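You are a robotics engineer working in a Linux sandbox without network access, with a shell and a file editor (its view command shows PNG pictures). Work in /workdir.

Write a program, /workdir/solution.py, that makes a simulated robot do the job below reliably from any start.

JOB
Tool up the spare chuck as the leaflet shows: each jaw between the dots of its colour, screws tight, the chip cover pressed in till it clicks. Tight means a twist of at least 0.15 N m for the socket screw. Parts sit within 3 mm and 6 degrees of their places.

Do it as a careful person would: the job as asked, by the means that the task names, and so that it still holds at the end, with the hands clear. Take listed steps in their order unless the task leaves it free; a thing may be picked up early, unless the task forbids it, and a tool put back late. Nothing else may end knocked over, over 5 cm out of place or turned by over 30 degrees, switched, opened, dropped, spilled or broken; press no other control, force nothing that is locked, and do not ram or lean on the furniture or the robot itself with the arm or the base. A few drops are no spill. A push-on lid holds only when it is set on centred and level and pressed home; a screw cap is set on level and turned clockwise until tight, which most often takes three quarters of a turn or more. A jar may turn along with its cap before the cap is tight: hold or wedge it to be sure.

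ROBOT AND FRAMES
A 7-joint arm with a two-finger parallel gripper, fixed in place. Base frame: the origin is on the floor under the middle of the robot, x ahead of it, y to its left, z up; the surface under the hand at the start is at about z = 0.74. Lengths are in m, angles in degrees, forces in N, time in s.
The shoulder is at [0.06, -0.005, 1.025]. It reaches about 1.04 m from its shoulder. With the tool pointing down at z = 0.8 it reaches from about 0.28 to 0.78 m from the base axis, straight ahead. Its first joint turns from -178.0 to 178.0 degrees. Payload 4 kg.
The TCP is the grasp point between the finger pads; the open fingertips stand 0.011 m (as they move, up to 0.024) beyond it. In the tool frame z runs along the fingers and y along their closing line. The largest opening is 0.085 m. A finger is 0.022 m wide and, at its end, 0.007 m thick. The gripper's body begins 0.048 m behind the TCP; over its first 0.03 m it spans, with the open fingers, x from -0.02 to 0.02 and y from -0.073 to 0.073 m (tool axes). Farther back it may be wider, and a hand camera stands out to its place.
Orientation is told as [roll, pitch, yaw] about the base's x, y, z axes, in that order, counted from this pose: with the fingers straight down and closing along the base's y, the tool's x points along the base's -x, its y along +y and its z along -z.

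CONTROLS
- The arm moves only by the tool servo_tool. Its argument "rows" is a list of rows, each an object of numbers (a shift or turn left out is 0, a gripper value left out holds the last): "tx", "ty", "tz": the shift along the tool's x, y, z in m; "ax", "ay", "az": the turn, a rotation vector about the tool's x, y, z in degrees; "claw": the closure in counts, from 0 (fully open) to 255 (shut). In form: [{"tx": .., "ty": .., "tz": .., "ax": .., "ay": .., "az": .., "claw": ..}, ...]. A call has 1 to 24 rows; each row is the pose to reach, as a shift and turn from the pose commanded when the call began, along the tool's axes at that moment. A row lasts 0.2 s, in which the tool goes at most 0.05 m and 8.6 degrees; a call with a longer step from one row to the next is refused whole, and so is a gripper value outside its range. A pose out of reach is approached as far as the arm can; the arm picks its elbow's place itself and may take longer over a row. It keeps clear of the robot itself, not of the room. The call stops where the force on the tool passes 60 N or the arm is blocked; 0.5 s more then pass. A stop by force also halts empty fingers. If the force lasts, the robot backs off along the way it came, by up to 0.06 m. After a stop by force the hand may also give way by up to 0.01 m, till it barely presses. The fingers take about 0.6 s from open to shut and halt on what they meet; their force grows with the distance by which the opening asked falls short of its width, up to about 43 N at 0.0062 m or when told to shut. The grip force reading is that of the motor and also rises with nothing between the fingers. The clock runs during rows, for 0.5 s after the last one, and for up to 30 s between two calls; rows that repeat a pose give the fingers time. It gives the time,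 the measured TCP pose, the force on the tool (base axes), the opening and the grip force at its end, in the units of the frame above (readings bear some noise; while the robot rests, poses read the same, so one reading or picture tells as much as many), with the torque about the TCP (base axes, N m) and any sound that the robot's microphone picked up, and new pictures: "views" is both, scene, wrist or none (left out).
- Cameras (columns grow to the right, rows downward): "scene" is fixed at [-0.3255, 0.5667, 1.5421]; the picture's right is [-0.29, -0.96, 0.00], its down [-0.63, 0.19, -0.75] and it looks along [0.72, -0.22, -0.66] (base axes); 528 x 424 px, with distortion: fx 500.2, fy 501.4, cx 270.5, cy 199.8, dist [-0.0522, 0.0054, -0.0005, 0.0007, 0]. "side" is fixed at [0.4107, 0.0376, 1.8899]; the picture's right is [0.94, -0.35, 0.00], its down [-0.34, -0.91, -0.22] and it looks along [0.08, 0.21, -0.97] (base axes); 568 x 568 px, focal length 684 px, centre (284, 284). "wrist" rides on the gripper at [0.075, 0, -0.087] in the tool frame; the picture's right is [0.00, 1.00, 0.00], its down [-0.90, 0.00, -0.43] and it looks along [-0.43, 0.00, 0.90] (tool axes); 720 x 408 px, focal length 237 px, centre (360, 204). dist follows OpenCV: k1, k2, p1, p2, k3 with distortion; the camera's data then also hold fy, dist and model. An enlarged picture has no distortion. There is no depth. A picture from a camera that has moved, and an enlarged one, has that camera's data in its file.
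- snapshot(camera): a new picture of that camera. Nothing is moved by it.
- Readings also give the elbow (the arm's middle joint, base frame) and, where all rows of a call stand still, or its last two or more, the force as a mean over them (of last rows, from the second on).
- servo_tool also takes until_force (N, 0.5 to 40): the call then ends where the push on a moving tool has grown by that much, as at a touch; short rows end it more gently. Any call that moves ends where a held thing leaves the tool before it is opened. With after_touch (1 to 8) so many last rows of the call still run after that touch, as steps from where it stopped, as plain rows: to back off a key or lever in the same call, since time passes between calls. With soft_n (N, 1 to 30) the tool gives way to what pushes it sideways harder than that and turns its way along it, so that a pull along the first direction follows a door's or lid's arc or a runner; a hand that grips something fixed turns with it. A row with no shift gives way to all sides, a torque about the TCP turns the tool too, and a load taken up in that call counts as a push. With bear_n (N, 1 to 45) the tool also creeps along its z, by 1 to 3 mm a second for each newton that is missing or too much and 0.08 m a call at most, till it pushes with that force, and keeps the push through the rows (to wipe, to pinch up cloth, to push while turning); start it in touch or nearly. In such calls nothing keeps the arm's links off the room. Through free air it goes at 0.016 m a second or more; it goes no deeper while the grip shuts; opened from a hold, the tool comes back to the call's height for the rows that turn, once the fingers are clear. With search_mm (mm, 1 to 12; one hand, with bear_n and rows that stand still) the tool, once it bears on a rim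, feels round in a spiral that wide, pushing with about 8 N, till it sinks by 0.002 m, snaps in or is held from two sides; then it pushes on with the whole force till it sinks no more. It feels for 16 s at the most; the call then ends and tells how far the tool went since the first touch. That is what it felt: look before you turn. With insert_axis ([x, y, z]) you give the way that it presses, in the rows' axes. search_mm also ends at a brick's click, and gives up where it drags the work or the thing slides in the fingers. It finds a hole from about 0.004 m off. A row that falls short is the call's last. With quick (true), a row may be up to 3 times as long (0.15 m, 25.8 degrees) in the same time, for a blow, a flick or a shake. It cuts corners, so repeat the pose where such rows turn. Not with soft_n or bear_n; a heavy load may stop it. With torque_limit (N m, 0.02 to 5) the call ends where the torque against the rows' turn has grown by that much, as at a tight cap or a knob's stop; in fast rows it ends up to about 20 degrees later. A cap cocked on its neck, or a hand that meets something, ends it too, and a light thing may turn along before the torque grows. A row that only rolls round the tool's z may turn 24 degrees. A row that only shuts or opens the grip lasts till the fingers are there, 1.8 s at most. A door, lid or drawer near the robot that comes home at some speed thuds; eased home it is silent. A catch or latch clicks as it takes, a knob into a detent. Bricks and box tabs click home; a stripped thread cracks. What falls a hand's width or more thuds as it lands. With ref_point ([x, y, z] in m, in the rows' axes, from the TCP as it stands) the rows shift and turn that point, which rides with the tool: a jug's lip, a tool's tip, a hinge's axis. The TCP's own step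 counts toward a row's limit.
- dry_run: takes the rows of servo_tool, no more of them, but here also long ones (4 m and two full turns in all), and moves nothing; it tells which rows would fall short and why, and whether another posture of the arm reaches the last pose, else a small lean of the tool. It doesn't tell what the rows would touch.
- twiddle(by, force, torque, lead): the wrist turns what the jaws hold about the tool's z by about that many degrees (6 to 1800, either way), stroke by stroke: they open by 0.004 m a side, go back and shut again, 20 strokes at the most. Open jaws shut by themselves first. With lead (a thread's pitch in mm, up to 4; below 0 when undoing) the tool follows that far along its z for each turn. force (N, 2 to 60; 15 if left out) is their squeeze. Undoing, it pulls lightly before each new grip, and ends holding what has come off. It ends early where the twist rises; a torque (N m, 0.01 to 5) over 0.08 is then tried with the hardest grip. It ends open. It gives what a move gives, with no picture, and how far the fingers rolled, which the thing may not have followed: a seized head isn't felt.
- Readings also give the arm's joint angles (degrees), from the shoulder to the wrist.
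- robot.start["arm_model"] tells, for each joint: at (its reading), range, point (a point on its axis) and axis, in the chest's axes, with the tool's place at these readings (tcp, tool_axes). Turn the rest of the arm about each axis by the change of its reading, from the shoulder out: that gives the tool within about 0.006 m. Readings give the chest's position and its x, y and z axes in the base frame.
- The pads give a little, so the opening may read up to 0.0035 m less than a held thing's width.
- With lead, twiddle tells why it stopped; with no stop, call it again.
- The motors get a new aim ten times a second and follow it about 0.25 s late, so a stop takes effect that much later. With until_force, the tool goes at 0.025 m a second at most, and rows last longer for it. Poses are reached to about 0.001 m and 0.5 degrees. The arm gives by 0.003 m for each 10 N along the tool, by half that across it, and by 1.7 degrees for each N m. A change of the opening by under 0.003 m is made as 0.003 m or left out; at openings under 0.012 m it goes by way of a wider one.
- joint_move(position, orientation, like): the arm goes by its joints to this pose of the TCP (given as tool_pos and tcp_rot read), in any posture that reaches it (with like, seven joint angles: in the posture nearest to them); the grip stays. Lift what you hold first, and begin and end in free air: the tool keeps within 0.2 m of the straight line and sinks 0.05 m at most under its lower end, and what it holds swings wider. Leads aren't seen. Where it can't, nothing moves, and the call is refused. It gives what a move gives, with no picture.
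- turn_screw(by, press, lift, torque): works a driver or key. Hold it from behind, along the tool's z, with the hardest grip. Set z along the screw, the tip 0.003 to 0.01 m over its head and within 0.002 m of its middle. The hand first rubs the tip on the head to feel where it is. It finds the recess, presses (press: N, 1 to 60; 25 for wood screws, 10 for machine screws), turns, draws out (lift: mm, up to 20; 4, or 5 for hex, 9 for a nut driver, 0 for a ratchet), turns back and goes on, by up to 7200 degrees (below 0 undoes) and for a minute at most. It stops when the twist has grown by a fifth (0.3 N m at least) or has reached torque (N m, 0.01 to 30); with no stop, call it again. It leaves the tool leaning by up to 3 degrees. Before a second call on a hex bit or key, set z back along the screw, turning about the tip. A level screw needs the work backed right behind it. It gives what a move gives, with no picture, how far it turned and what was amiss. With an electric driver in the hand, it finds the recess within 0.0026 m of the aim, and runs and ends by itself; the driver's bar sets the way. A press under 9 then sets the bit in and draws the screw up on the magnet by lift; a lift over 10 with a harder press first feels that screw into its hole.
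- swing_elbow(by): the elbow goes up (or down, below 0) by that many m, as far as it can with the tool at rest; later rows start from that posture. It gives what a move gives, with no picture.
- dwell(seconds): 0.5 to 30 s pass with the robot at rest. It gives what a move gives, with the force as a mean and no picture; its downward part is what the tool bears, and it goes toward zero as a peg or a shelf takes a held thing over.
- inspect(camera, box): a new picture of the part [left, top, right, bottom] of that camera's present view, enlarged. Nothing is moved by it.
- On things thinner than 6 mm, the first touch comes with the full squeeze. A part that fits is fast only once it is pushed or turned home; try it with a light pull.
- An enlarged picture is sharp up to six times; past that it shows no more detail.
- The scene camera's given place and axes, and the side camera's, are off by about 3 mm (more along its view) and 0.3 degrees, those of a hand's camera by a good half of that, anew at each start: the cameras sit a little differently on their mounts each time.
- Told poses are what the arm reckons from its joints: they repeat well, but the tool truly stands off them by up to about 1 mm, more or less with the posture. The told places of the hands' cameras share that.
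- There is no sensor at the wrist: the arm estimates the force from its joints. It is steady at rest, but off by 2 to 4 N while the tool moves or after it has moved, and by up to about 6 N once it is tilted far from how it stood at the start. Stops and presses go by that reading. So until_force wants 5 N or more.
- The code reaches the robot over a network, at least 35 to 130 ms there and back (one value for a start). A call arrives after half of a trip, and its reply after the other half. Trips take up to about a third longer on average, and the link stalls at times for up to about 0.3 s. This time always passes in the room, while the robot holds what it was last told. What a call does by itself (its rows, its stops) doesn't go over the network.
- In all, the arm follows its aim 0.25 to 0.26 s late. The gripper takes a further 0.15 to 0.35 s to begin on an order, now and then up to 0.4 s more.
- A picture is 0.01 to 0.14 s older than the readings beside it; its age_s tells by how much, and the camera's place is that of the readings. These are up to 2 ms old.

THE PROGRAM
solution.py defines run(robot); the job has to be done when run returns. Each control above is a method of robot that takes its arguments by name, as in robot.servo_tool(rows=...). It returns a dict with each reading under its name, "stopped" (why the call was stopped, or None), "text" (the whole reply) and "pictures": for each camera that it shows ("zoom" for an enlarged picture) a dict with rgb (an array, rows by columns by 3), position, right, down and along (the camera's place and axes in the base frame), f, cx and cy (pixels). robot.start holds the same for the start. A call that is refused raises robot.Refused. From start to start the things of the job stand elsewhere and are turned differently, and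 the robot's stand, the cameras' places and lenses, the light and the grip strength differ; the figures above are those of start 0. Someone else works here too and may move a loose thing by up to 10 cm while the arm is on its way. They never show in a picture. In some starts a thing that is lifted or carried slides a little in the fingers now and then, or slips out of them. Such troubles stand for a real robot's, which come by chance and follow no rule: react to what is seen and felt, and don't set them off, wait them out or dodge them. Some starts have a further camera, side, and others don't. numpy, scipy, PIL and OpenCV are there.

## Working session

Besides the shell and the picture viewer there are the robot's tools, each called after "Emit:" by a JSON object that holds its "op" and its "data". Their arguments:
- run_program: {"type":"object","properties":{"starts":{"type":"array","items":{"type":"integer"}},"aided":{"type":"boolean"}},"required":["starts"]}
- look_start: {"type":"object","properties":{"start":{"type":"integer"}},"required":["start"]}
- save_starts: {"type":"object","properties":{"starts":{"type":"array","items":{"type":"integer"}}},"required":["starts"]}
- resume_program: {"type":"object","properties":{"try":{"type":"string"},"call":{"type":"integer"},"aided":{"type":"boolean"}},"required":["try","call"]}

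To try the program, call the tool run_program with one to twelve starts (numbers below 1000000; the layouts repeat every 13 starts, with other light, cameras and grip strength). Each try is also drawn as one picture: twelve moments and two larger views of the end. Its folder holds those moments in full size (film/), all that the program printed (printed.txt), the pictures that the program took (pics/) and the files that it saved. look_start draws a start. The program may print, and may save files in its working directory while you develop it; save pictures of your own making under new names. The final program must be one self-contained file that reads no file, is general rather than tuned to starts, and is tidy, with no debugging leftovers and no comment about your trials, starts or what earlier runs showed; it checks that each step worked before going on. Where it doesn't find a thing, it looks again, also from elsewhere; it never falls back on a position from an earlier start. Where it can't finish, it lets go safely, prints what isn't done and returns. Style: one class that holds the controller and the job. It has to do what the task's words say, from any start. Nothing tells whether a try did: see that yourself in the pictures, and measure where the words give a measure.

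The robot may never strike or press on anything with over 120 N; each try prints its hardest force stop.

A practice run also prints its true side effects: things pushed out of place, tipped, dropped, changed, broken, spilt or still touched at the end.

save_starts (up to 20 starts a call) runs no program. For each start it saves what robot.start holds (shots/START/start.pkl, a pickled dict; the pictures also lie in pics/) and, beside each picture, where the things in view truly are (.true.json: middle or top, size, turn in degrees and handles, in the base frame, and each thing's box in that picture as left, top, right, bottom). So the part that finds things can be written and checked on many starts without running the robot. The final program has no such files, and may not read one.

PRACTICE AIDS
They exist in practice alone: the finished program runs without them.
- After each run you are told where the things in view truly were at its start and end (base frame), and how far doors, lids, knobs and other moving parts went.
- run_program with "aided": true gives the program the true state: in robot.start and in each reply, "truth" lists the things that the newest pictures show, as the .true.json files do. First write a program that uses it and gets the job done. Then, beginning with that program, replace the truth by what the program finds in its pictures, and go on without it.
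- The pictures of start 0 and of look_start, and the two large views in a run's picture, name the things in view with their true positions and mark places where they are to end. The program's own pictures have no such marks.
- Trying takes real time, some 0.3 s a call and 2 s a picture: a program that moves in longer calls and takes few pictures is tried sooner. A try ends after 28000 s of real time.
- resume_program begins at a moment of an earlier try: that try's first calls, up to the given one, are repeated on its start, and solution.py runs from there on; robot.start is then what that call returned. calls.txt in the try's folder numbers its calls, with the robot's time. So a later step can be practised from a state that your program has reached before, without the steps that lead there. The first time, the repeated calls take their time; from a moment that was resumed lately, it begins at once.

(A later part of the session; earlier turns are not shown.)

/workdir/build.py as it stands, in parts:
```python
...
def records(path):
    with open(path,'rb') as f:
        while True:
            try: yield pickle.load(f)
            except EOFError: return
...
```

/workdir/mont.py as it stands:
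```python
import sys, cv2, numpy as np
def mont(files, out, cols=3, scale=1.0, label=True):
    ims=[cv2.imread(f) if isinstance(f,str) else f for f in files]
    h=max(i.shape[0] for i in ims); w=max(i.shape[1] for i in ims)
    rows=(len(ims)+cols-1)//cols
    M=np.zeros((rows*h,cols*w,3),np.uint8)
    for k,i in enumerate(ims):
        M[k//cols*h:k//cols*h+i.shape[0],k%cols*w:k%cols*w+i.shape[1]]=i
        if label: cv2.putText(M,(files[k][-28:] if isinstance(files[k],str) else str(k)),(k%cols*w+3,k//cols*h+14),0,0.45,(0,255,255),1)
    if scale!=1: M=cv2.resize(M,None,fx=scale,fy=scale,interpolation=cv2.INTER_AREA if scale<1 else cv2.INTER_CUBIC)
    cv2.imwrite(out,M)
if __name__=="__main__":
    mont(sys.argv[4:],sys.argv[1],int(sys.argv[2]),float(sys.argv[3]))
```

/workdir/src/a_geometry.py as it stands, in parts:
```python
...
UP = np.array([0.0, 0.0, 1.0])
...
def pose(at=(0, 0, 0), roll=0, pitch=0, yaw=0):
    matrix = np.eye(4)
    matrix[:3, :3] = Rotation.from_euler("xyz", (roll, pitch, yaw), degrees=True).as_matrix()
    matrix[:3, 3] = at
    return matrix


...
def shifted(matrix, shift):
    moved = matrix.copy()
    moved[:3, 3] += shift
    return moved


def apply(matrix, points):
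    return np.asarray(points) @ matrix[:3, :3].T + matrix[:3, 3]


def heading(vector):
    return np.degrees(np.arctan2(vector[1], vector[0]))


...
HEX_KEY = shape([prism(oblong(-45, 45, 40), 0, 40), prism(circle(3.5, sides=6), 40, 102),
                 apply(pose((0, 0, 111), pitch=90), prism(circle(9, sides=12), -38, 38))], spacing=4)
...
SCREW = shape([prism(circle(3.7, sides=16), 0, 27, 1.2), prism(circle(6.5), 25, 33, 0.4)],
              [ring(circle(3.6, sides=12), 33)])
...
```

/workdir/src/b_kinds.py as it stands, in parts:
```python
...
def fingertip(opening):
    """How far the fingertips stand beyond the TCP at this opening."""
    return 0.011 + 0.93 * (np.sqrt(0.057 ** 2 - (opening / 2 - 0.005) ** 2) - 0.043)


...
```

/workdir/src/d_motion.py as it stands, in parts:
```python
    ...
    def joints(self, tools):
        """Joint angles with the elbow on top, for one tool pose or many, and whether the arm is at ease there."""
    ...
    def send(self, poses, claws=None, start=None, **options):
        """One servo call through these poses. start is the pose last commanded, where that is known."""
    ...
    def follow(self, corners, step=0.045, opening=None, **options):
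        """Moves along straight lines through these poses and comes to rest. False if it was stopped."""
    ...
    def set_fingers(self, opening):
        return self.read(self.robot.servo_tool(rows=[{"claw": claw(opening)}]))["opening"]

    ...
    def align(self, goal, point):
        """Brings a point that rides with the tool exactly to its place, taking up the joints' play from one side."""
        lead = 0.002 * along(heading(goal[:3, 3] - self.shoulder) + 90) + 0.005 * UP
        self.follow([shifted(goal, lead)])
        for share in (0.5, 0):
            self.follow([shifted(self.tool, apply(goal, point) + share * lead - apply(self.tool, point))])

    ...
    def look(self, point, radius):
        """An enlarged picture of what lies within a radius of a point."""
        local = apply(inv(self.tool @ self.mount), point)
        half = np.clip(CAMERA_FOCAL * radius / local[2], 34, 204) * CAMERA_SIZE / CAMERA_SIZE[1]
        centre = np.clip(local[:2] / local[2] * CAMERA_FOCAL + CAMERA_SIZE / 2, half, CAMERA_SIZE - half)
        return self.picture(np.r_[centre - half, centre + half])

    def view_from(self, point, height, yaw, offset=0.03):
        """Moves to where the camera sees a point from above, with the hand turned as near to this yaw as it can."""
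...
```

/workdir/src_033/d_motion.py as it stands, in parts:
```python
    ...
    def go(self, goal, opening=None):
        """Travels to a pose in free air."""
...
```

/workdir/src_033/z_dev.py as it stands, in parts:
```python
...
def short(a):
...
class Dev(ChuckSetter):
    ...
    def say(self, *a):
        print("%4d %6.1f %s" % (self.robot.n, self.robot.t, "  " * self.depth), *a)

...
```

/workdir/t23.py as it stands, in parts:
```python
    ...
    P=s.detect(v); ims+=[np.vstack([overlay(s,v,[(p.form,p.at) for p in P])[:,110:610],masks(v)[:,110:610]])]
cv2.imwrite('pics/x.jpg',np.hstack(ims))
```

```bash
cd /workdir; cat sl.py; for d in runs/026* runs/028* runs/034*; do echo "$(basename $d): $(grep -v '^END\|^The chuck' $d/printed.txt | cut -c1-60 | tr '\n' ';')"; done; grep -n "hex key" -r shots/*/pics/*scene*.true.json | head -0; ls shots | tr '\n' ' '; cat runs/011_start0/solution.py | tail -45
```

```text
import sys,glob,re,numpy as np
from build import records
for d in sorted(sum((glob.glob(f'/workdir/runs/{a}*') for a in sys.argv[1:]),[])):
    try: O=open(d+'/out.txt').read().split('\n')
    except: continue
    T={int(l.split()[0]):l for l in open(d+'/trace.txt')}
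    V=None; last=None
    for i,l in enumerate(O):
        if '< grip' in l: last=l
        if '> grip' in l: g=l
        if 'FAIL do' in l and 'slipped' in l:
            n=int(l.split()[0])
            if V is None: V=[(e['n'],e['truth'],e['state']['chuck']) for e in records(d+'/views.pkl')]
            pos=np.array(re.search(r't [\d.]+ \[([^\]]*)\]',T[n]).group(1).split(),float)
            kind=re.search(r'plan\(([a-z ]+)@\[([^\]]*)\]',g); p0=np.array(kind.group(2).split(),float)
            before=[t for m,tr,c in V if m<n for t in tr]; c=[c for m,tr,c in V if m<n][-1][:3,3]
            new=[t for m,tr,_ in V if n<m<n+40 for t in tr if kind.group(1).split()[-1] in t['name'] and 'hex' not in t['name'] and not any(b['name']==t['name'] and np.allclose(b['centre'],t['centre'],atol=.002) for b in before)]
            t=new[0] if new else None
            print(d[-12:],n,kind.group(1),'dt %.1f'%(float(l.split()[1])-float(g.split()[1])),'from pick %.2f chuck %.2f z %.2f'%(np.linalg.norm((pos-p0)[:2]),np.linalg.norm((pos-c)[:2]),pos[2]),'->',t and (t['centre'],t.get('tilt'),'r %.3f'%np.linalg.norm((np.array(t['centre'])-c)[:2])))
026_start300: screw (red): the screw turns without getting tight;screw (yellow): the screw turns without getting tight;stop post (blue): it could not be seen well enough to take i;
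026_start301: solution.py:1122: UserWarning: Gimbal lock detected. Setting;  return self.grip(plan);solution.py:1280: UserWarning: Gimbal lock detected. Setting;  self.set_down(place);chip cover: it slipped out of the fingers;screw (red): the screw turns without getting tight;screw (red): the screw turns without getting tight;screw (red): the screw turns without getting tight;screw (red): the screw turns without getting tight;stop post (yellow): it slipped out of the fingers;
026_start302: screw (blue): the fingers did not get hold of it;
026_start303:  (red): it is no longer where it was;screw (red): the screw turns without getting tight;screw (red): the screw turns without getting tight;screw (blue): the screw turns without getting tight;screw (blue): the screw turns without getting tight;screw (blue): the screw turns without getting tight;screw (blue): the screw turns without getting tight;screw (blue): the screw turns without getting tight;screw (blue): the screw turns without getting tight;screw (blue): the screw turns without getting tight;screw (blue): the screw turns without getting tight;screw (blue): the screw turns without getting tight;Not done: screw (blue), stop post (yellow), stop post (red),;
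026_start304: screw (yellow): the screw turns without getting tight;
026_start305: solution.py:1122: UserWarning: Gimbal lock detected. Setting;  return self.grip(plan);solution.py:1280: UserWarning: Gimbal lock detected. Setting;  self.set_down(place);screw (red): the screw turns without getting tight;screw (red): the screw turns without getting tight;screw (red): the screw turns without getting tight;screw (red): the screw turns without getting tight;screw (yellow): the screw turns without getting tight;screw (blue): it slipped out of the fingers;
026_start306: 
026_start307: 
026_start308: jaw key (red): it slipped out of the fingers;stop post (blue): it slipped out of the fingers;
026_start309: screw (red): the screw turns without getting tight;screw (red): the screw turns without getting tight;
026_start310: solution.py:1122: UserWarning: Gimbal lock detected. Setting;  return self.grip(plan);solution.py:1280: UserWarning: Gimbal lock detected. Setting;  self.set_down(place);screw (blue): the screw turns without getting tight;
026_start311: screw (yellow): the screw turns without getting tight;screw (blue): the screw turns without getting tight;screw (blue): the screw turns without getting tight;screw (blue): the screw turns without getting tight;screw (blue): the screw turns without getting tight;
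028_start400: jaw key (blue): it slipped out of the fingers;jaw key (blue): it slipped out of the fingers;
028_start401: solution.py:1125: UserWarning: Gimbal lock detected. Setting;  return self.grip(plan);solution.py:1283: UserWarning: Gimbal lock detected. Setting;  self.set_down(place);jaw (yellow): it is no longer where it was;
028_start402: jaw key (blue): it slipped out of the fingers;stop post (yellow): it slipped out of the fingers;
028_start403: screw (blue): it does not sit in its place;screw (blue): it does not sit in its place;screw (blue): it cannot be taken as it lies;screw (blue): it cannot be taken as it lies;screw (blue): it cannot be taken as it lies;screw (blue): it cannot be taken as it lies;screw (blue): it cannot be taken as it lies;screw (blue): it cannot be taken as it lies;screw (blue): it cannot be taken as it lies;Not done: screw (blue), stop post (yellow), stop post (red),;
028_start404: 
028_start405: 
028_start406: jaw key (red): it is no longer where it was;
028_start407: 
028_start408: 
028_start409: solution.py:1125: UserWarning: Gimbal lock detected. Setting;  return self.grip(plan);solution.py:1283: UserWarning: Gimbal lock detected. Setting;  self.set_down(place);jaw key (red): it slipped out of the fingers;jaw (red): it slipped out of the fingers;
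028_start410: jaw key (yellow): it is no longer where it was;jaw key (blue): it is no longer where it was;Not done: screw (red) is in, but was not felt to be tight;
028_start411: jaw key (red): it slipped out of the fingers;jaw key (blue): it is no longer where it was;jaw key (blue): it is no longer where it was;jaw key (blue): it is no longer where it was;jaw key (blue): it is no longer where it was;jaw key (blue): it is no longer where it was;jaw key (blue): it is no longer where it was;jaw key (blue): it is no longer where it was;jaw key (blue): it is no longer where it was;jaw key (blue): it is no longer where it was;Not done: jaw key (blue), jaw (red), jaw (yellow), jaw (blue;
034_start710: chip cover: it did not click;
034_start711: 
034_start712: chip cover: it did not click;chip cover: it did not click;
034_start713: solution.py:1230: UserWarning: Gimbal lock detected. Setting;  return self.grip(plan);solution.py:1390: UserWarning: Gimbal lock detected. Setting;  self.set_down(place);
034_start714: jaw key (blue): it slipped out of the fingers;jaw key (blue): it was not found;jaw key (blue): it was not found;jaw key (blue): it was not found;Not done: jaw key (blue), jaw (red), jaw (yellow), jaw (blue;
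034_start715: chip cover: it is no longer where it was;jaw key (yellow): it slipped out of the fingers;Not done: screw (red) is in, but was not felt to be tight;
034_start716: jaw key (red): it slipped out of the fingers;jaw key (yellow): it slipped out of the fingers;jaw (yellow): it slipped out of the fingers;jaw (yellow): it slipped out of the fingers;jaw (yellow): it slipped out of the fingers;
034_start717: screw (red): it slipped out of the fingers;screw (yellow): it cannot be taken as it lies;screw (yellow): it cannot be taken as it lies;screw (yellow): it cannot be taken as it lies;Not done: screw (yellow), stop post (red), stop post (yellow;
034_start718: jaw key (yellow): it slipped out of the fingers;
034_start719: 
034_start720: jaw (yellow): it is no longer where it was;
034_start721: solution.py:1230: UserWarning: Gimbal lock detected. Setting;  return self.grip(plan);solution.py:1390: UserWarning: Gimbal lock detected. Setting;  self.set_down(place);jaw key (blue): it is no longer where it was;
0 1 10 1000 11 12 13 14 19 2 20 26 3 4 5 506 54321 6 600 601 602 603 604 605 606 607 608 609 610 611 612 613 614 615 616 617 618 619 7 8 9 999999     sw=Rot.from_matrix(M@rz(-tw)).as_rotvec(degrees=True); k=2.5 if quick else 1
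    n=int(np.ceil(max(1,np.linalg.norm(p-b.p)/.047/k,np.hypot(tw,np.linalg.norm(sw))/8/k)))
    W=[(b.p+(p-b.p)*t,b.R@Rot.from_rotvec(sw*t,degrees=True).as_matrix()@rz(tw*t)) for t in np.arange(1,n+1)/n]+[(p,R)]*hold
    m=7 if quick else 20
    for i in range(0,len(W),m):
        rows=[dict(zip(('tx','ty','tz','ax','ay','az'),map(float,np.r_[b.R.T@(a-b.p),Rot.from_matrix(b.R.T@B_).as_rotvec(degrees=True)]))) for a,B_ in W[i:i+m]]
        b.take(b.robot.servo_tool(rows=rows,quick=quick))
    print('tr',(np.array(b.r['joint angles'])-q).round(),((b.p-p)*1000).round(1),b.r['time'],b.r['stopped'])
B.travel=travel
def run(robot):
    import sys; sys.stdout=open('out.txt','w',buffering=1)
    b=B(robot) if 'tool_pos' in robot.start else None
    if b is None:
        class X: pass
        st=dict(robot.start); st.update(robot.dwell(seconds=.5)); b=B.__new__(B); b.robot=robot; b.log=[]; b.take(st)
    b.verbose=False; print(list(robot.start))
    C=np.array([.50193,.3611,.81]); A=C+rz(45)@[.066,0,0]
    aim=[b.p,b.R]
    def pose(a,z,off=0): R=down(-135-a); return np.array([A[0],A[1],z])+R@[off,0,0],R
    def send(P,claw=None,**kw):
        rows=[dict(zip(('tx','ty','tz','ax','ay','az'),map(float,np.r_[aim[1].T@(p-aim[0]),Rot.from_matrix(aim[1].T@R).as_rotvec(degrees=True)]))) for p,R in P]
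        for k,c in (claw or {}).items(): rows[k]['claw']=c
        b.take(robot.servo_tool(rows=rows,**kw)); aim[:]=(b.p,b.R) if b.r['stopped'] else P[-1]
    def tr():
        r=robot.inspect(camera='wrist',box=[280,200,440,290]); print([(t['centre'],t['yaw'],t['tilt']) for t in r['truth'] if t['name'] in('socket screw','top jaw') and t['centre'][2]>.8])
        return r
    b.move(*pose(-12,.89)); aim[:]=b.p,b.R
    send([pose(-12,z) for z in (.885,.88,.875,.87,.866,.8635,.8635)]); b.show('down'); tr()
    def txt(): print('   |',[l for l in b.r['text'].split('\n') if not l.startswith(('time','tool_pos','tcp_rot','wrist_f','ft_t','opening','grip_f','joint','elbow','chest'))][:6])
    for tq in (.2,.3,.5):
        b.take(robot.twiddle(by=25,force=40,torque=tq,lead=1.25)); b.show('tw'); txt(); tr()
        b.move(*pose(-12,.8635),claw=cl(.0185)); aim[:]=b.p,b.R
    b.lin([0,0,.06],.01); tr()
    K=np.array([.698,.268,.86])
    b.move([.55,.36,.98]); b.grip(cl(.04))
    R=down(-26); jmove(b,K+[0,0,.09],R); b.zoom(K,.05); b.move(K+[0,0,.0],R); b.show('at key'); b.grip(255); b.show('grip')
    b.lin([0,0,.13],.02); b.show('up')
    r=robot.snapshot(camera='side'); t=[t for t in r['truth'] if 't-handle' in t['name']]; print(t)
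    off=np.array(t[0]['centre'])-b.p; print(off)
    b.move([A[0],A[1],.846+.006+.114],down(-60)); b.exact(np.array([A[0],A[1],.846+.006+.114]),down(-60)); b.show('over'); tr()
    for tq in (.15,.3,.6,1.5):
        b.take(robot.turn_screw(by=200,press=10,lift=5,torque=tq)); b.show('ts%s'%tq); txt(); 
        b.move([A[0],A[1],.846+.006+.114],down(-60));
        r=robot.snapshot(camera='wrist'); print([(t['centre'],t['yaw'],t['tilt']) for t in r['truth'] if t['name'] in('socket screw','top jaw') and t['centre'][2]>.8])
    b.save()
```

View /workdir/runs/011_start0/film.png

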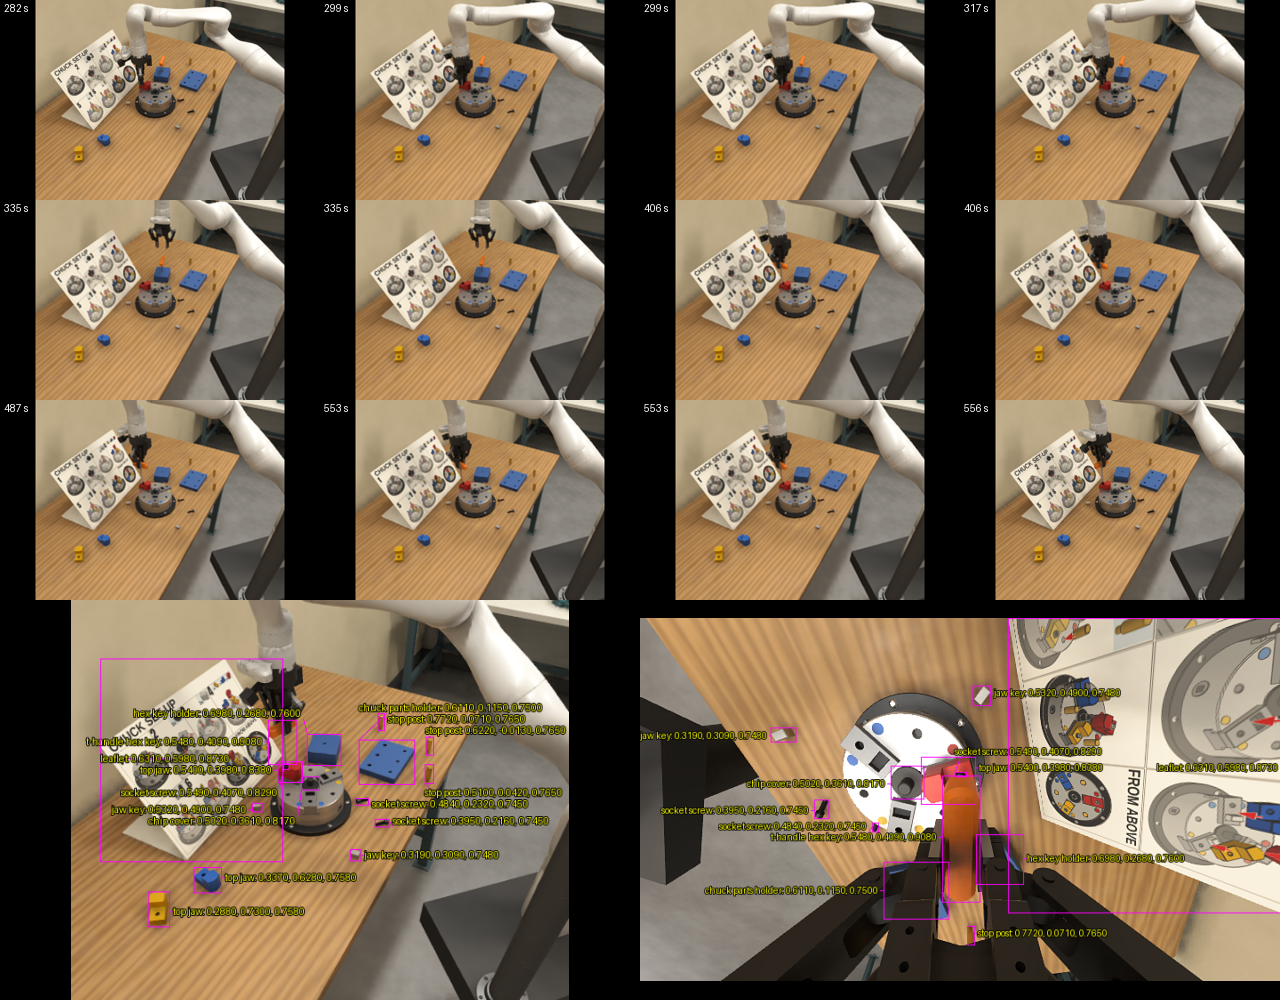

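```bash
cd /workdir; cat build.py off.py; tail -3 runs/034_start719/calls.txt; grep -n "> do\|> tighten\|> audit" runs/034_start719/out.txt
```

```text
"""build.py final | dev [notight] [code=...] [state=runs/X:call]"""
import sys,pickle
def records(path):
    with open(path,'rb') as f:
        while True:
            try: yield pickle.load(f)
            except EOFError: return
if __name__=='__main__':
    src=''.join(open(f'/workdir/src/{f}.py').read() for f in 'a_geometry b_kinds c_vision d_motion e_plan f_hands g_job'.split())
    if sys.argv[1]=='dev':
        D={}
        for a in sys.argv[2:]:
            k,_,v=a.partition('='); D[k]=v or True
        if 'codefile' in D: D['code']=open(D.pop('codefile')).read()
        if 'state' in D:
            run,call=D['state'].split(':'); D['call']=int(call)
            st=[s for n,name,s in records(run+'/states.pkl') if n<=int(call)][-1]; D['state']=pickle.dumps(st)
            if 'bare' in D:
                import cv2
                B=[e for e in records((run if D['bare'] is True else D['bare'])+'/views.pkl') if e['n'] in st['bare']]
                D['bare']=pickle.dumps([dict(n=e['n'],tool=e['tool'],opening=e['opening'],pic=dict(e['pic'],png=cv2.imencode('.jpg',cv2.imdecode(e['pic']['png'],1),[1,96])[1])) for e in B])
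        T='survey review choose grip insert press_home let_go sits do tighten recover set_down search audit strays rescue twist shows'.split()
        src+=open('/workdir/src/z_dev.py').read().replace('__DEV__',repr(D)).replace('__TRACED__',repr(T))
    compile(src,'s','exec'); open('/workdir/solution.py','w').write(src); print(len(src.split('\n')),'lines')
import pickle,sys,time,numpy as np,cv2
from mont import mont
np.set_printoptions(precision=3,suppress=True,linewidth=200)
def load(files='a_geometry b_kinds c_vision d_motion e_plan f_hands g_job'):
    g={}; exec(compile(''.join(open(f'/workdir/src/{f}.py').read() for f in files.split()),'prog','exec'),g); return g
globals().update(load())
def blank():
    s=ChuckSetter.__new__(ChuckSetter); s.mount=CAMERA_MOUNT; s.wood=np.array([.28,-.38,4.75]); s.bench=BENCH; s.chuck=None; s.fixtures=[]; s.steps=[]; s.loose=[]; s.shoulder=np.array([.06,0,1.025]); return s
def viewof(s,e,opening=.085):
    T=np.eye(4); T[:3,:3]=e['R']; T[:3,3]=e['p']; v=s.develop(e['pic'],T,opening); v.rgb=e['pic']['rgb']; return v
def overlay(s,v,things,blockers=(),k=1):
    im=cv2.resize(v.rgb[...,::-1],None,fx=k,fy=k,interpolation=cv2.INTER_CUBIC).copy()
    for f,at in things:
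        for u,w in (s.project(v,s.outline(v,f,at,blockers)[0])+.5)*k-.5: cv2.circle(im,(int(u*16),int(w*16)),12,(0,255,0),-1,cv2.LINE_AA,4)
    return im
NAME={'jaw key':'jaw key','top jaw':'jaw','stop post':'stop post','socket screw':'screw','chip cover':'chip cover'}
from build import records
S0=pickle.load(open('/workdir/shots/0/start.pkl','rb'))
class R0: start=S0
def replay(run,call=10**9):
    """A controller in the state of the last step begun at or before the call, and the run's pictures by call number."""
    import glob
    run=glob.glob(f'/workdir/runs/{run}')[0]
    return restore([x for n,_,x in records(run+'/states.pkl') if n<=call][-1]),{e['n']:e for e in records(run+'/views.pkl')}
def restore(d):
    s=ChuckSetter(R0); d=dict(d)
    un=lambda p: None if p is None else Record(**{'rough':False,**p,'form':globals()[p['form']] if isinstance(p['form'],str) else p['form']})
    for k in ('steps','loose'): d[k]=[un(p) for p in d[k]]
    d['held']=un(d['held']); d['fixtures']=[(globals()[f],at) for f,at in d['fixtures']]; vars(s).update(d)
    return s
def vw(s,e):
    pic=dict(e['pic'],rgb=cv2.imdecode(e['pic']['png'],1)); v=s.develop(pic,e['tool'],e['opening']); v.rgb=pic['rgb']; return v
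PAL=dict(red=(0,0,255),orange=(0,128,255),blue=(255,0,0),yellow=(0,255,255),dark=(60,0,60),grey=(200,200,200),wood=(40,80,120),paper=(255,255,255))
def masks(v):
    im=np.zeros_like(v.rgb); im[:]=(0,90,0)
    for c in ('wood','paper','grey','dark','red','orange','blue','yellow'): im[v.colours[c]]=PAL[c]
    return im
def show(ps): return [(p.kind,middle(p).round(4).tolist(),round(lean(p.at)),round(p.match,2),round(p.share,2)) for p in ps]
758 1249.3 s servo_tool
759 1249.4 s inspect
760 1252.8 s servo_tool
6:  29   42.5  > do chip cover
32:  54   84.7  > do jaw key (red)
54:  73  110.9  > do jaw key (yellow)
76:  94  140.9  > do jaw key (blue)
98: 114  166.6  > do jaw (red)
128: 142  210.0  > do jaw (yellow)
150: 163  240.3  > do jaw (blue)
172: 184  270.7  > do screw (red)
194: 203  299.5    > tighten screw (red)
209: 350  559.8  > do screw (yellow)
233: 372  591.4    > tighten screw (yellow)
246: 489  819.6  > do screw (blue)
268: 508  844.8    > tighten screw (blue)
285: 686 1147.2  > do stop post (yellow)
307: 705 1173.2  > do stop post (red)
329: 725 1202.6  > do stop post (blue)
351: 745 1229.8  > audit
```

```bash
cd /workdir; cat > k1.py <<'EOF'
def T(name):
    return [(t['centre'], t['yaw'], t.get('tilt'), t.get('foot_top_z')) for t in job.robot.truth if name in t['name']]
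at = next(a for f, a in job.fixtures if f is HEX_KEY)
c = apply(at, (0, 0, 0.111))
for turn in (0, 90):
    job.view_from(c, 0.1, heading(c - job.shoulder) + 180 + turn, -0.05)
    v = job.look(c - 0.04 * UP, 0.07)
    job.say(T('t-handle'), T('key holder'), short(at))
k = [t for t in job.robot.truth if 't-handle' in t['name']][0]
print(k)
at = pose((*k['centre'][:2], job.bench), yaw=k['yaw'])
job.fixtures = [(f, a) for f, a in job.fixtures if f is not HEX_KEY]
tools = [at @ pose((0, 0, 0.111), yaw=yaw) @ pose(pitch=180 + 10) @ pose((0, 0, 0.011 - fingertip(0.018))) for yaw in (0, 180)]
tool = min(tools, key=lambda t: abs(job.joints(t)[0][0, 6]))
job.say(short(tool), apply(tool, (0.075, 0, -0.087)) - c)
job.go(shifted(tool, 0.07 * UP), 0.04)
job.look(c - 0.03 * UP, 0.07)
job.follow([tool], 0.01, until_force=12)
job.say('w', job.set_fingers(0))
job.look(c - 0.05 * UP, 0.04)
job.follow([shifted(job.tool, 0.05 * UP)], 0.01)
job.look(c - 0.05 * UP, 0.03)
job.say(T('t-handle'))
hold = inv(tool) @ at
tip = apply(hold, (0, 0, 0.006))
job.follow([shifted(job.tool, 0.09 * UP)], 0.02)
screw = [s for s in job.steps if s.form is SCREW][0]
head = apply(screw.station, (0.066, 0, 0.036))
goal = shifted(job.tool, head + 0.03 * UP - apply(job.tool, tip))
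job.follow([shifted(goal, UP * max(0, (job.tool - goal)[2, 3])), goal], 0.025)
job.look(apply(job.tool, tip), 0.025)
job.align(shifted(goal, -0.027 * UP), tip)
job.look(apply(job.tool, tip), 0.025)
job.say(T('t-handle'), T('socket'), head, apply(job.tool, tip), tip)
EOF
python3 build.py dev codefile=k1.py state=runs/034_start719:686
```

```text
1817 lines
```

Emit:
{"op": "resume_program", "data": {"try": "034_start719", "call": 686, "aided": true}}

```text
start 719: the program ran to its end; ended at 1173 s after 18 calls; force stops 0; side effects: tee key is still touched; picture: runs/035_start719/film.png
truly, at the start (base frame, m): jaw key middle [0.333, 0.072, 0.748], turned -44.0 degrees; top jaw middle [0.456, -0.055, 0.758], turned -34.0 degrees; stop post middle [0.347, -0.147, 0.765], turned 144.0 degrees; jaw key middle [0.396, -0.046, 0.748], turned 6.0 degrees; top jaw middle [0.426, 0.032, 0.758], turned -1.0 degrees; stop post middle [0.351, -0.462, 0.765], turned 127.0 degrees; jaw key middle [0.561, 0.141, 0.748], turned 160.0 degrees; top jaw middle [0.616, 0.143, 0.758], turned 26.0 degrees; stop post middle [0.431, -0.566, 0.765], turned 37.0 degrees; socket screw middle [0.423, -0.35, 0.762], turned -92.0 degrees; socket screw middle [0.421, -0.402, 0.762], turned -92.0 degrees; socket screw middle [0.419, -0.454, 0.762], turned -92.0 degrees; chip cover middle [0.586, 0.029, 0.755], turned -43.0 degrees; t-handle hex key middle [0.606, -0.356, 0.803], turned -76.0 degrees; hex key holder middle [0.606, -0.356, 0.76], turned -76.0 degrees; chuck parts holder middle [0.451, -0.403, 0.75], turned -92.0 degrees
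truly, at the end (base frame, m): jaw key middle [0.49, -0.165, 0.821], turned -60.0 degrees; top jaw middle [0.563, -0.2, 0.838], turned 0.0 degrees; stop post middle [0.347, -0.147, 0.765], turned 144.0 degrees; jaw key middle [0.55, -0.2, 0.821], turned 0.0 degrees; top jaw middle [0.483, -0.154, 0.838], turned 120.0 degrees; stop post middle [0.351, -0.462, 0.765], turned 127.0 degrees; jaw key middle [0.49, -0.235, 0.821], turned 60.0 degrees; top jaw middle [0.484, -0.246, 0.838], turned -120.0 degrees; stop post middle [0.431, -0.566, 0.765], turned 37.0 degrees; socket screw middle [0.477, -0.143, 0.829], turned -180.0 degrees; socket screw middle [0.576, -0.2, 0.829], turned 149.0 degrees; socket screw middle [0.477, -0.257, 0.829], turned 180.0 degrees; chip cover middle [0.51, -0.2, 0.817], turned -73.0 degrees; t-handle hex key middle [0.576, -0.199, 0.907], turned -76.0 degrees; leaflet middle [0.787, -0.256, 0.873], turned -95.0 degrees; hex key holder middle [0.606, -0.356, 0.76], turned -76.0 degrees
{'name': 't-handle hex key', 'centre': [0.606, -0.356, 0.803], 'size': [0.076, 0.018, 0.114], 'yaw': -76.0, 'tilt': 0, 'foot_top_z': [0.746, 0.86]}
END 704 1173.1
```

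```bash
cd /workdir; cut -c1-400 runs/035_start719/out.txt; cat mont.py; cat > kv.py <<'EOF'
from off import *
run=sys.argv[1]; import glob
V=list(records(glob.glob(f'runs/{run}*')[0]+'/views.pkl'))
sel=[int(a) for a in sys.argv[2:]] or range(len(V))
ims=[cv2.imdecode(V[i]['pic']['png'],1)[...,::-1].copy() for i in sel]
for im,i in zip(ims,sel): cv2.putText(im,str(V[i]['n']),(5,20),0,.7,(0,255,0),2)
ims=[cv2.resize(i,(720,408)) for i in ims]
if len(ims)%2: ims.append(0*ims[0])
cv2.imwrite('pics/x.jpg',np.vstack([np.hstack(ims[i:i+2]) for i in range(0,len(ims),2)]))
EOF
python3 kv.py 035
```

```text
 688 1150.3  [([0.606, -0.356, 0.803], -76.0, 0, [0.746, 0.86])] [([0.606, -0.356, 0.76], -76.0, 0, [0.74, 0.78])] <[ 0.6051 -0.3565  0.74  ] [  0.    0.  103.1]>
 690 1154.0  [([0.606, -0.356, 0.803], -76.0, 0, [0.746, 0.86])] [([0.606, -0.356, 0.76], -76.0, 0, [0.74, 0.78])] <[ 0.6051 -0.3565  0.74  ] [  0.    0.  103.1]>
{'name': 't-handle hex key', 'centre': [0.606, -0.356, 0.803], 'size': [0.076, 0.018, 0.114], 'yaw': -76.0, 'tilt': 0, 'foot_top_z': [0.746, 0.86]}
 690 1154.0  <[ 0.6055 -0.3538  0.8637] [180. -10. -76.]> [ 0.0146 -0.0543  0.1114]
 694 1163.6  w 0.0179
 697 1165.7  [([0.606, -0.356, 0.853], -76.0, 0, [0.796, 0.91])]
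 704 1173.1  [([0.576, -0.199, 0.907], -76.0, 0, [0.849, 0.964])] [([0.477, -0.143, 0.829], -180.0, 0, [0.813, 0.846]), ([0.576, -0.2, 0.829], 149.0, 0, [0.813, 0.846]), ([0.477, -0.257, 0.829], 180.0, 0, [0.813, 0.846])] [ 0.5761 -0.1998  0.846 ] [ 0.5763 -0.1995  0.8497] [-0.0182  0.      0.1163]
END 704 1173.1
import sys, cv2, numpy as np
def mont(files, out, cols=3, scale=1.0, label=True):
    ims=[cv2.imread(f) if isinstance(f,str) else f for f in files]
    h=max(i.shape[0] for i in ims); w=max(i.shape[1] for i in ims)
    rows=(len(ims)+cols-1)//cols
    M=np.zeros((rows*h,cols*w,3),np.uint8)
    for k,i in enumerate(ims):
        M[k//cols*h:k//cols*h+i.shape[0],k%cols*w:k%cols*w+i.shape[1]]=i
        if label: cv2.putText(M,(files[k][-28:] if isinstance(files[k],str) else str(k)),(k%cols*w+3,k//cols*h+14),0,0.45,(0,255,255),1)
    if scale!=1: M=cv2.resize(M,None,fx=scale,fy=scale,interpolation=cv2.INTER_AREA if scale<1 else cv2.INTER_CUBIC)
    cv2.imwrite(out,M)
if __name__=="__main__":
    mont(sys.argv[4:],sys.argv[1],int(sys.argv[2]),float(sys.argv[3]))
```

View /workdir/pics/x.jpg

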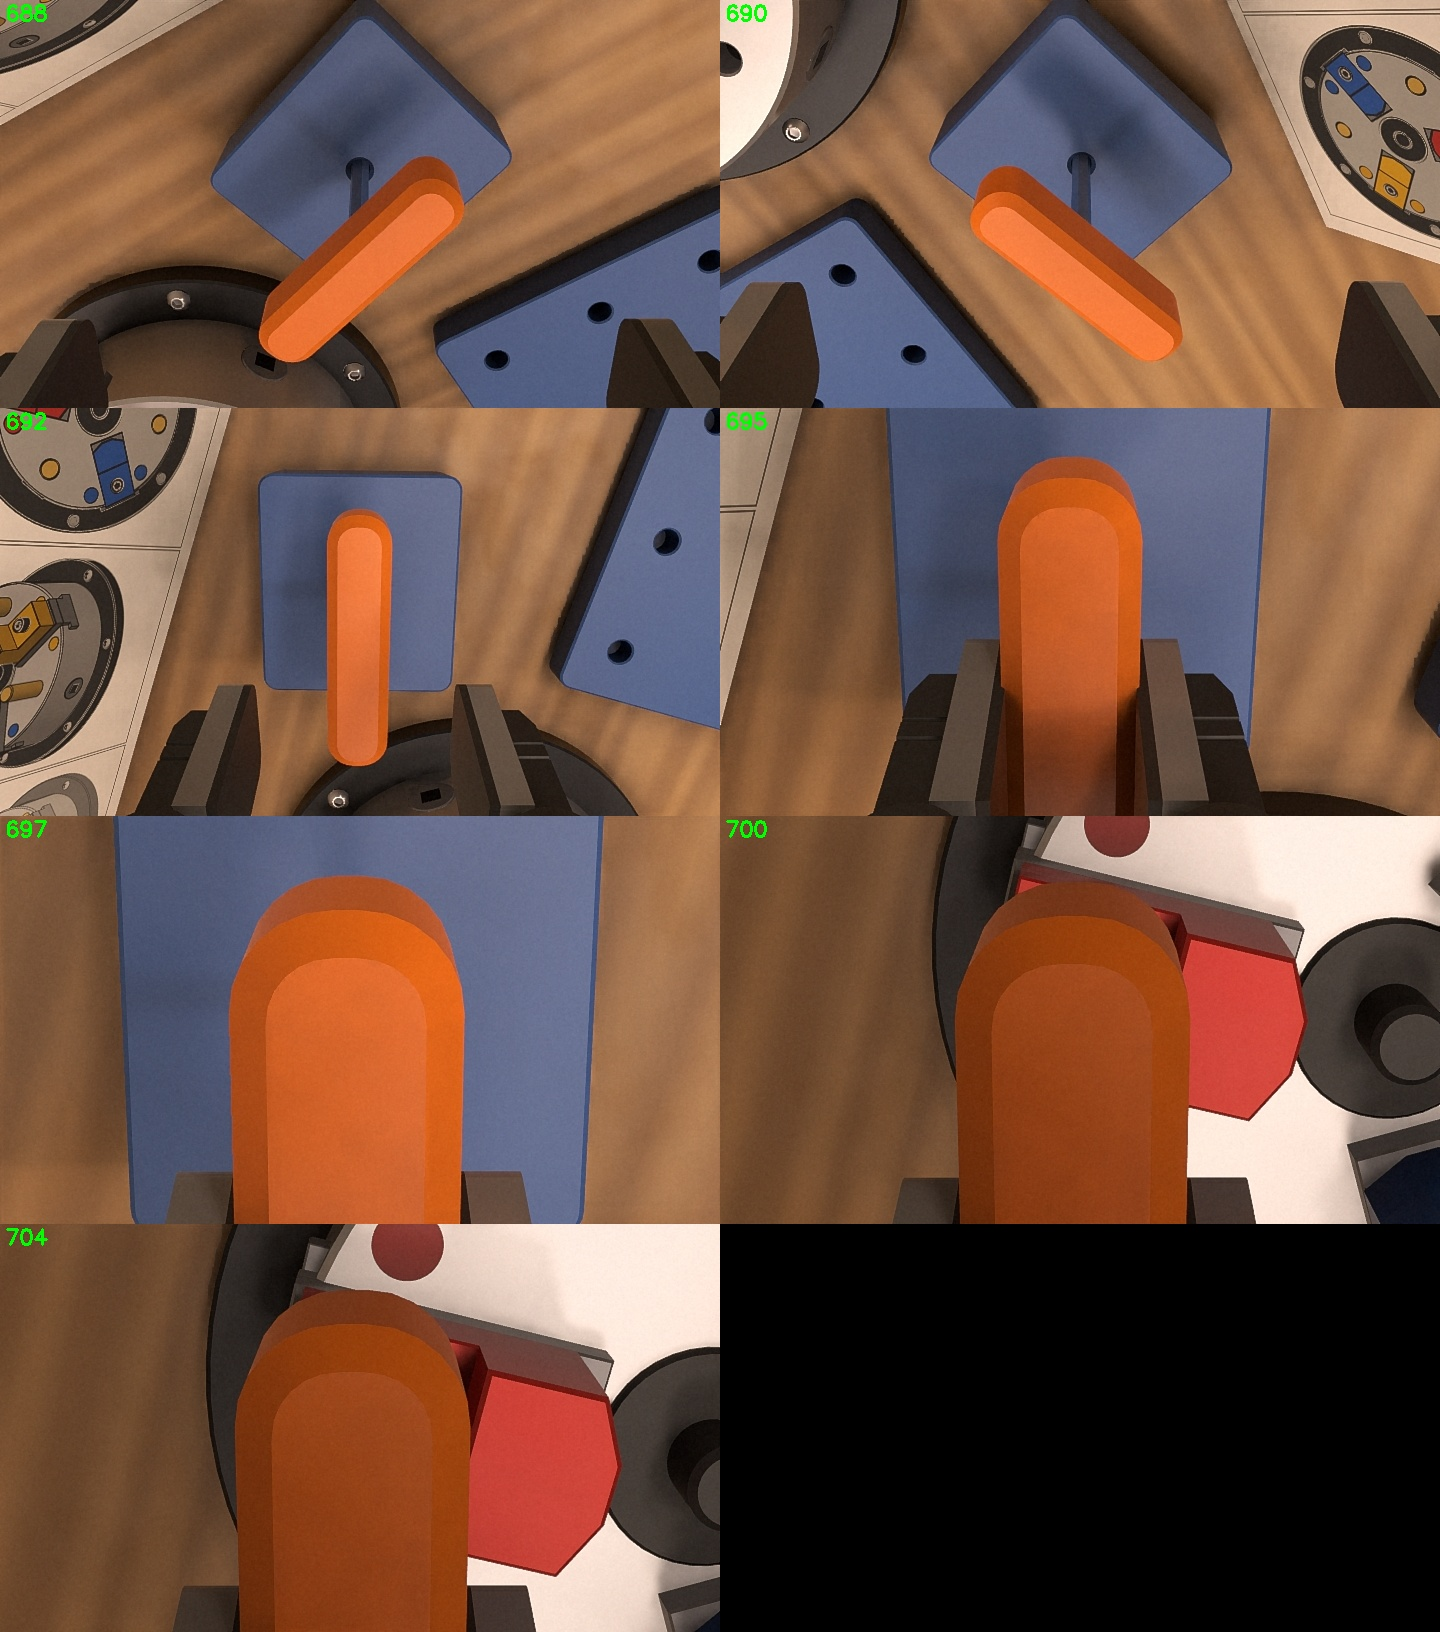

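```bash
cd /workdir; cat > k1.py <<'EOF'
def T(name):
    return [(t['centre'], t['yaw'], t.get('tilt'), t.get('foot_top_z')[0]) for t in job.robot.truth if name in t['name']]
at = pose((0.6058, -0.3562, job.bench), yaw=-76)
c = apply(at, (0, 0, 0.111))
job.fixtures = [(f, a) for f, a in job.fixtures if f is not HEX_KEY]
tools = [at @ pose((0, 0, 0.111), yaw=yaw) @ pose(pitch=180 - 14) @ pose((0, 0, 0.011 - fingertip(0.018))) for yaw in (0, 180)]
tool = min(tools, key=lambda t: abs(job.joints(t)[0][0, 6]))
job.go(shifted(tool, 0.07 * UP), 0.04)
job.look(c - 0.03 * UP, 0.05)
job.follow([tool], 0.01, until_force=12)
job.say('w', job.set_fingers(0))
hold = inv(job.tool) @ at
job.follow([shifted(job.tool, 0.05 * UP)], 0.01)
tip = apply(hold, (0, 0, 0.006))
job.look(apply(job.tool, tip), 0.03)
job.say(T('t-handle'))
job.follow([shifted(job.tool, 0.09 * UP)], 0.02)
for screw in [s for s in job.steps if s.form is SCREW][:2]:
    head = apply(screw.station, (0.066, 0, 0.036))
    goal = shifted(job.tool, head + 0.03 * UP - apply(job.tool, tip))
    job.follow([shifted(goal, UP * max(0, (job.tool - goal)[2, 3])), goal], 0.025)
    job.align(shifted(goal, -0.027 * UP), tip)
    job.look(apply(job.tool, tip), 0.015)
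    job.say(T('t-handle'), T('socket'), head, apply(job.tool, tip), tip)
    job.follow([shifted(job.tool, -0.009 * UP)], 0.002, until_force=5)
    job.say('touch', (apply(job.tool, tip) - head) * 1000, job.reply['wrist_force'])
    job.look(apply(job.tool, tip), 0.015)
    base, angle = shifted(job.tool, 0 * UP), 0
    def at_angle(a, dz=0):
        return pose(head + dz * UP, yaw=-a) @ pose(-head) @ base
    for a in range(8, 130, 8):
        r = job.send([at_angle(a, (job.tool - base)[2, 3])] * 3, bear_n=6, insert_axis=(-job.tool[2, :3]).tolist())
        job.look(apply(job.tool, tip), 0.015)
        job.say('a', a, (apply(job.tool, tip) - head) * 1000, r['wrist_force'], 'Tz', r['ft_torque'][2], r['opening'], [t[1] for t in T('socket')], T('t-handle'), r['stopped'])
        if r['ft_torque'][2] > 0.5:
            break
    job.follow([pose(head, yaw=4) @ pose(-head) @ job.tool])
    job.follow([shifted(job.tool, 0.04 * UP)], 0.005)
    job.follow([shifted(base, 0.04 * UP)])
EOF
python3 build.py dev codefile=k1.py state=runs/034_start719:686
```

```text
1817 lines
```

Emit:
{"op": "resume_program", "data": {"try": "034_start719", "call": 686, "aided": true}}

```text
start 719: the program ran to its end; ended at 1207 s after 53 calls; force stops 0; side effects: tee key is still touched; picture: runs/036_start719/film.png
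truly, at the start (base frame, m): jaw key middle [0.333, 0.072, 0.748], turned -44.0 degrees; top jaw middle [0.456, -0.055, 0.758], turned -34.0 degrees; stop post middle [0.347, -0.147, 0.765], turned 144.0 degrees; jaw key middle [0.396, -0.046, 0.748], turned 6.0 degrees; top jaw middle [0.426, 0.032, 0.758], turned -1.0 degrees; stop post middle [0.351, -0.462, 0.765], turned 127.0 degrees; jaw key middle [0.561, 0.141, 0.748], turned 160.0 degrees; top jaw middle [0.616, 0.143, 0.758], turned 26.0 degrees; stop post middle [0.431, -0.566, 0.765], turned 37.0 degrees; socket screw middle [0.423, -0.35, 0.762], turned -92.0 degrees; socket screw middle [0.421, -0.402, 0.762], turned -92.0 degrees; socket screw middle [0.419, -0.454, 0.762], turned -92.0 degrees; chip cover middle [0.586, 0.029, 0.755], turned -43.0 degrees; t-handle hex key middle [0.606, -0.356, 0.803], turned -76.0 degrees; hex key holder middle [0.606, -0.356, 0.76], turned -76.0 degrees; chuck parts holder middle [0.451, -0.403, 0.75], turned -92.0 degrees
truly, at the end (base frame, m): top jaw middle [0.563, -0.2, 0.838], turned 0.0 degrees; stop post middle [0.347, -0.147, 0.765], turned 144.0 degrees; top jaw middle [0.483, -0.154, 0.838], turned 120.0 degrees; stop post middle [0.351, -0.462, 0.765], turned 127.0 degrees; top jaw middle [0.484, -0.246, 0.838], turned -120.0 degrees; stop post middle [0.431, -0.566, 0.765], turned 37.0 degrees; socket screw middle [0.477, -0.143, 0.829], turned -180.0 degrees; socket screw middle [0.576, -0.2, 0.829], turned 141.0 degrees; socket screw middle [0.477, -0.257, 0.829], turned 162.0 degrees; chip cover middle [0.51, -0.2, 0.817], turned -73.0 degrees; t-handle hex key middle [0.478, -0.256, 0.921], turned -74.0 degrees; chuck parts holder middle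 [0.451, -0.403, 0.75], turned -92.0 degrees; hex key holder middle [0.606, -0.356, 0.76], turned -76.0 degrees; leaflet middle [0.787, -0.256, 0.873], turned -95.0 degrees
END 739 1206.5
```

```bash
cd /workdir; cut -c1-300 runs/036_start719/out.txt; python3 kv.py 036 0 1 2 3 4 6 9 10
```

```text
 690 1154.9  w 0.0179
 692 1156.8  [([0.605, -0.355, 0.853], -76.0, 0, 0.796)]
 698 1168.7  [([0.575, -0.199, 0.906], -76.0, 1, 0.849)] [([0.477, -0.143, 0.829], -180.0, 0, 0.813), ([0.576, -0.2, 0.829], 149.0, 0, 0.813), ([0.477, -0.257, 0.829], 180.0, 0, 0.813)] [ 0.5761 -0.1998  0.846 ] [ 0.5757 -0.1995  0.8495] [ 0.0257 -0.0003  0.114 ]
 699 1170.5  touch [ 0.0871 -0.2115 -0.9109] [-1.7, 0.9, 3.0]
 702 1171.8  a 8 [ 0.0308 -0.3753 -1.1129] [-2.1, 0.3, 5.7] Tz -0.08 0.0179 [-180.0, 149.0, 180.0] [([0.575, -0.199, 0.902], -84.0, 1, 0.844)] None
 704 1173.2  a 16 [ 0.2788 -0.2511 -4.4129] [0.3, 1.2, 0.9] Tz 0.11 0.0179 [-180.0, 149.0, 180.0] [([0.575, -0.199, 0.898], -92.0, 1, 0.84)] None
 706 1174.5  a 24 [ 0.1905 -0.4449 -4.406 ] [-0.4, -1.5, 5.6] Tz 0.39 0.0179 [-180.0, 148.0, 180.0] [([0.575, -0.199, 0.898], -99.0, 1, 0.841)] None
 708 1175.9  a 32 [ 0.5161 -0.6272 -4.6063] [-2.2, -2.1, 5.0] Tz 0.57 0.0183 [-180.0, 141.0, 180.0] [([0.576, -0.2, 0.898], -107.0, 1, 0.841)] None
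 716 1186.1  [([0.476, -0.257, 0.906], -76.0, 1, 0.848)] [([0.477, -0.143, 0.829], -180.0, 0, 0.813), ([0.576, -0.2, 0.829], 141.0, 0, 0.813), ([0.477, -0.257, 0.829], 180.0, 0, 0.813)] [ 0.4771 -0.2569  0.846 ] [ 0.4772 -0.2571  0.849 ] [ 0.0257 -0.0003  0.114 ]
 717 1188.0  touch [ 0.2515 -0.7757 -1.1129] [-0.8, -1.0, 3.5]
 720 1189.3  a 8 [ 0.217  -0.7122 -1.1072] [-0.4, -0.9, 5.6] Tz 0.16 0.0179 [-180.0, 141.0, 180.0] [([0.476, -0.257, 0.902], -84.0, 1, 0.844)] None
 722 1190.6  a 16 [ 0.2116 -0.8155 -1.1174] [-1.3, -0.6, 5.3] Tz 0.13 0.0179 [-180.0, 141.0, 180.0] [([0.476, -0.257, 0.902], -92.0, 1, 0.844)] None
 724 1192.0  a 24 [ 0.0927 -0.6954 -0.9089] [0.9, -1.4, 6.5] Tz 0.28 0.0179 [-180.0, 141.0, 180.0] [([0.476, -0.256, 0.902], -100.0, 2, 0.844)] None
 726 1193.3  a 32 [ 0.1297 -0.4492 -0.9938] [0.8, -1.0, 6.2] Tz 0.02 0.0179 [-180.0, 141.0, 180.0] [([0.476, -0.256, 0.902], -108.0, 1, 0.844)] None
 728 1194.7  a 40 [-0.0119 -0.5944 -2.9109] [-0.5, -1.2, 2.7] Tz 0.0 0.0179 [-180.0, 141.0, 180.0] [([0.477, -0.256, 0.9], -116.0, 1, 0.843)] None
 730 1196.0  a 48 [-0.0745 -0.7209 -4.5143] [1.3, 0.0, 2.6] Tz -0.09 0.0179 [-180.0, 141.0, 180.0] [([0.477, -0.256, 0.898], -124.0, 1, 0.841)] None
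 732 1197.3  a 56 [-0.1982 -1.1585 -4.6072] [0.6, -2.2, 5.6] Tz 0.47 0.0179 [-180.0, 141.0, 177.0] [([0.477, -0.256, 0.898], -131.0, 1, 0.841)] None
 734 1198.7  a 64 [-0.8873 -1.2031 -4.6179] [-0.9, -2.9, 6.1] Tz 0.28 0.0183 [-180.0, 141.0, 168.0] [([0.477, -0.257, 0.898], -139.0, 1, 0.841)] None
 736 1200.0  a 72 [-1.1878 -1.6108 -4.8158] [1.0, -3.6, 5.2] Tz 0.74 0.0187 [-180.0, 141.0, 162.0] [([0.477, -0.257, 0.898], -145.0, 1, 0.841)] None
END 739 1206.5
```

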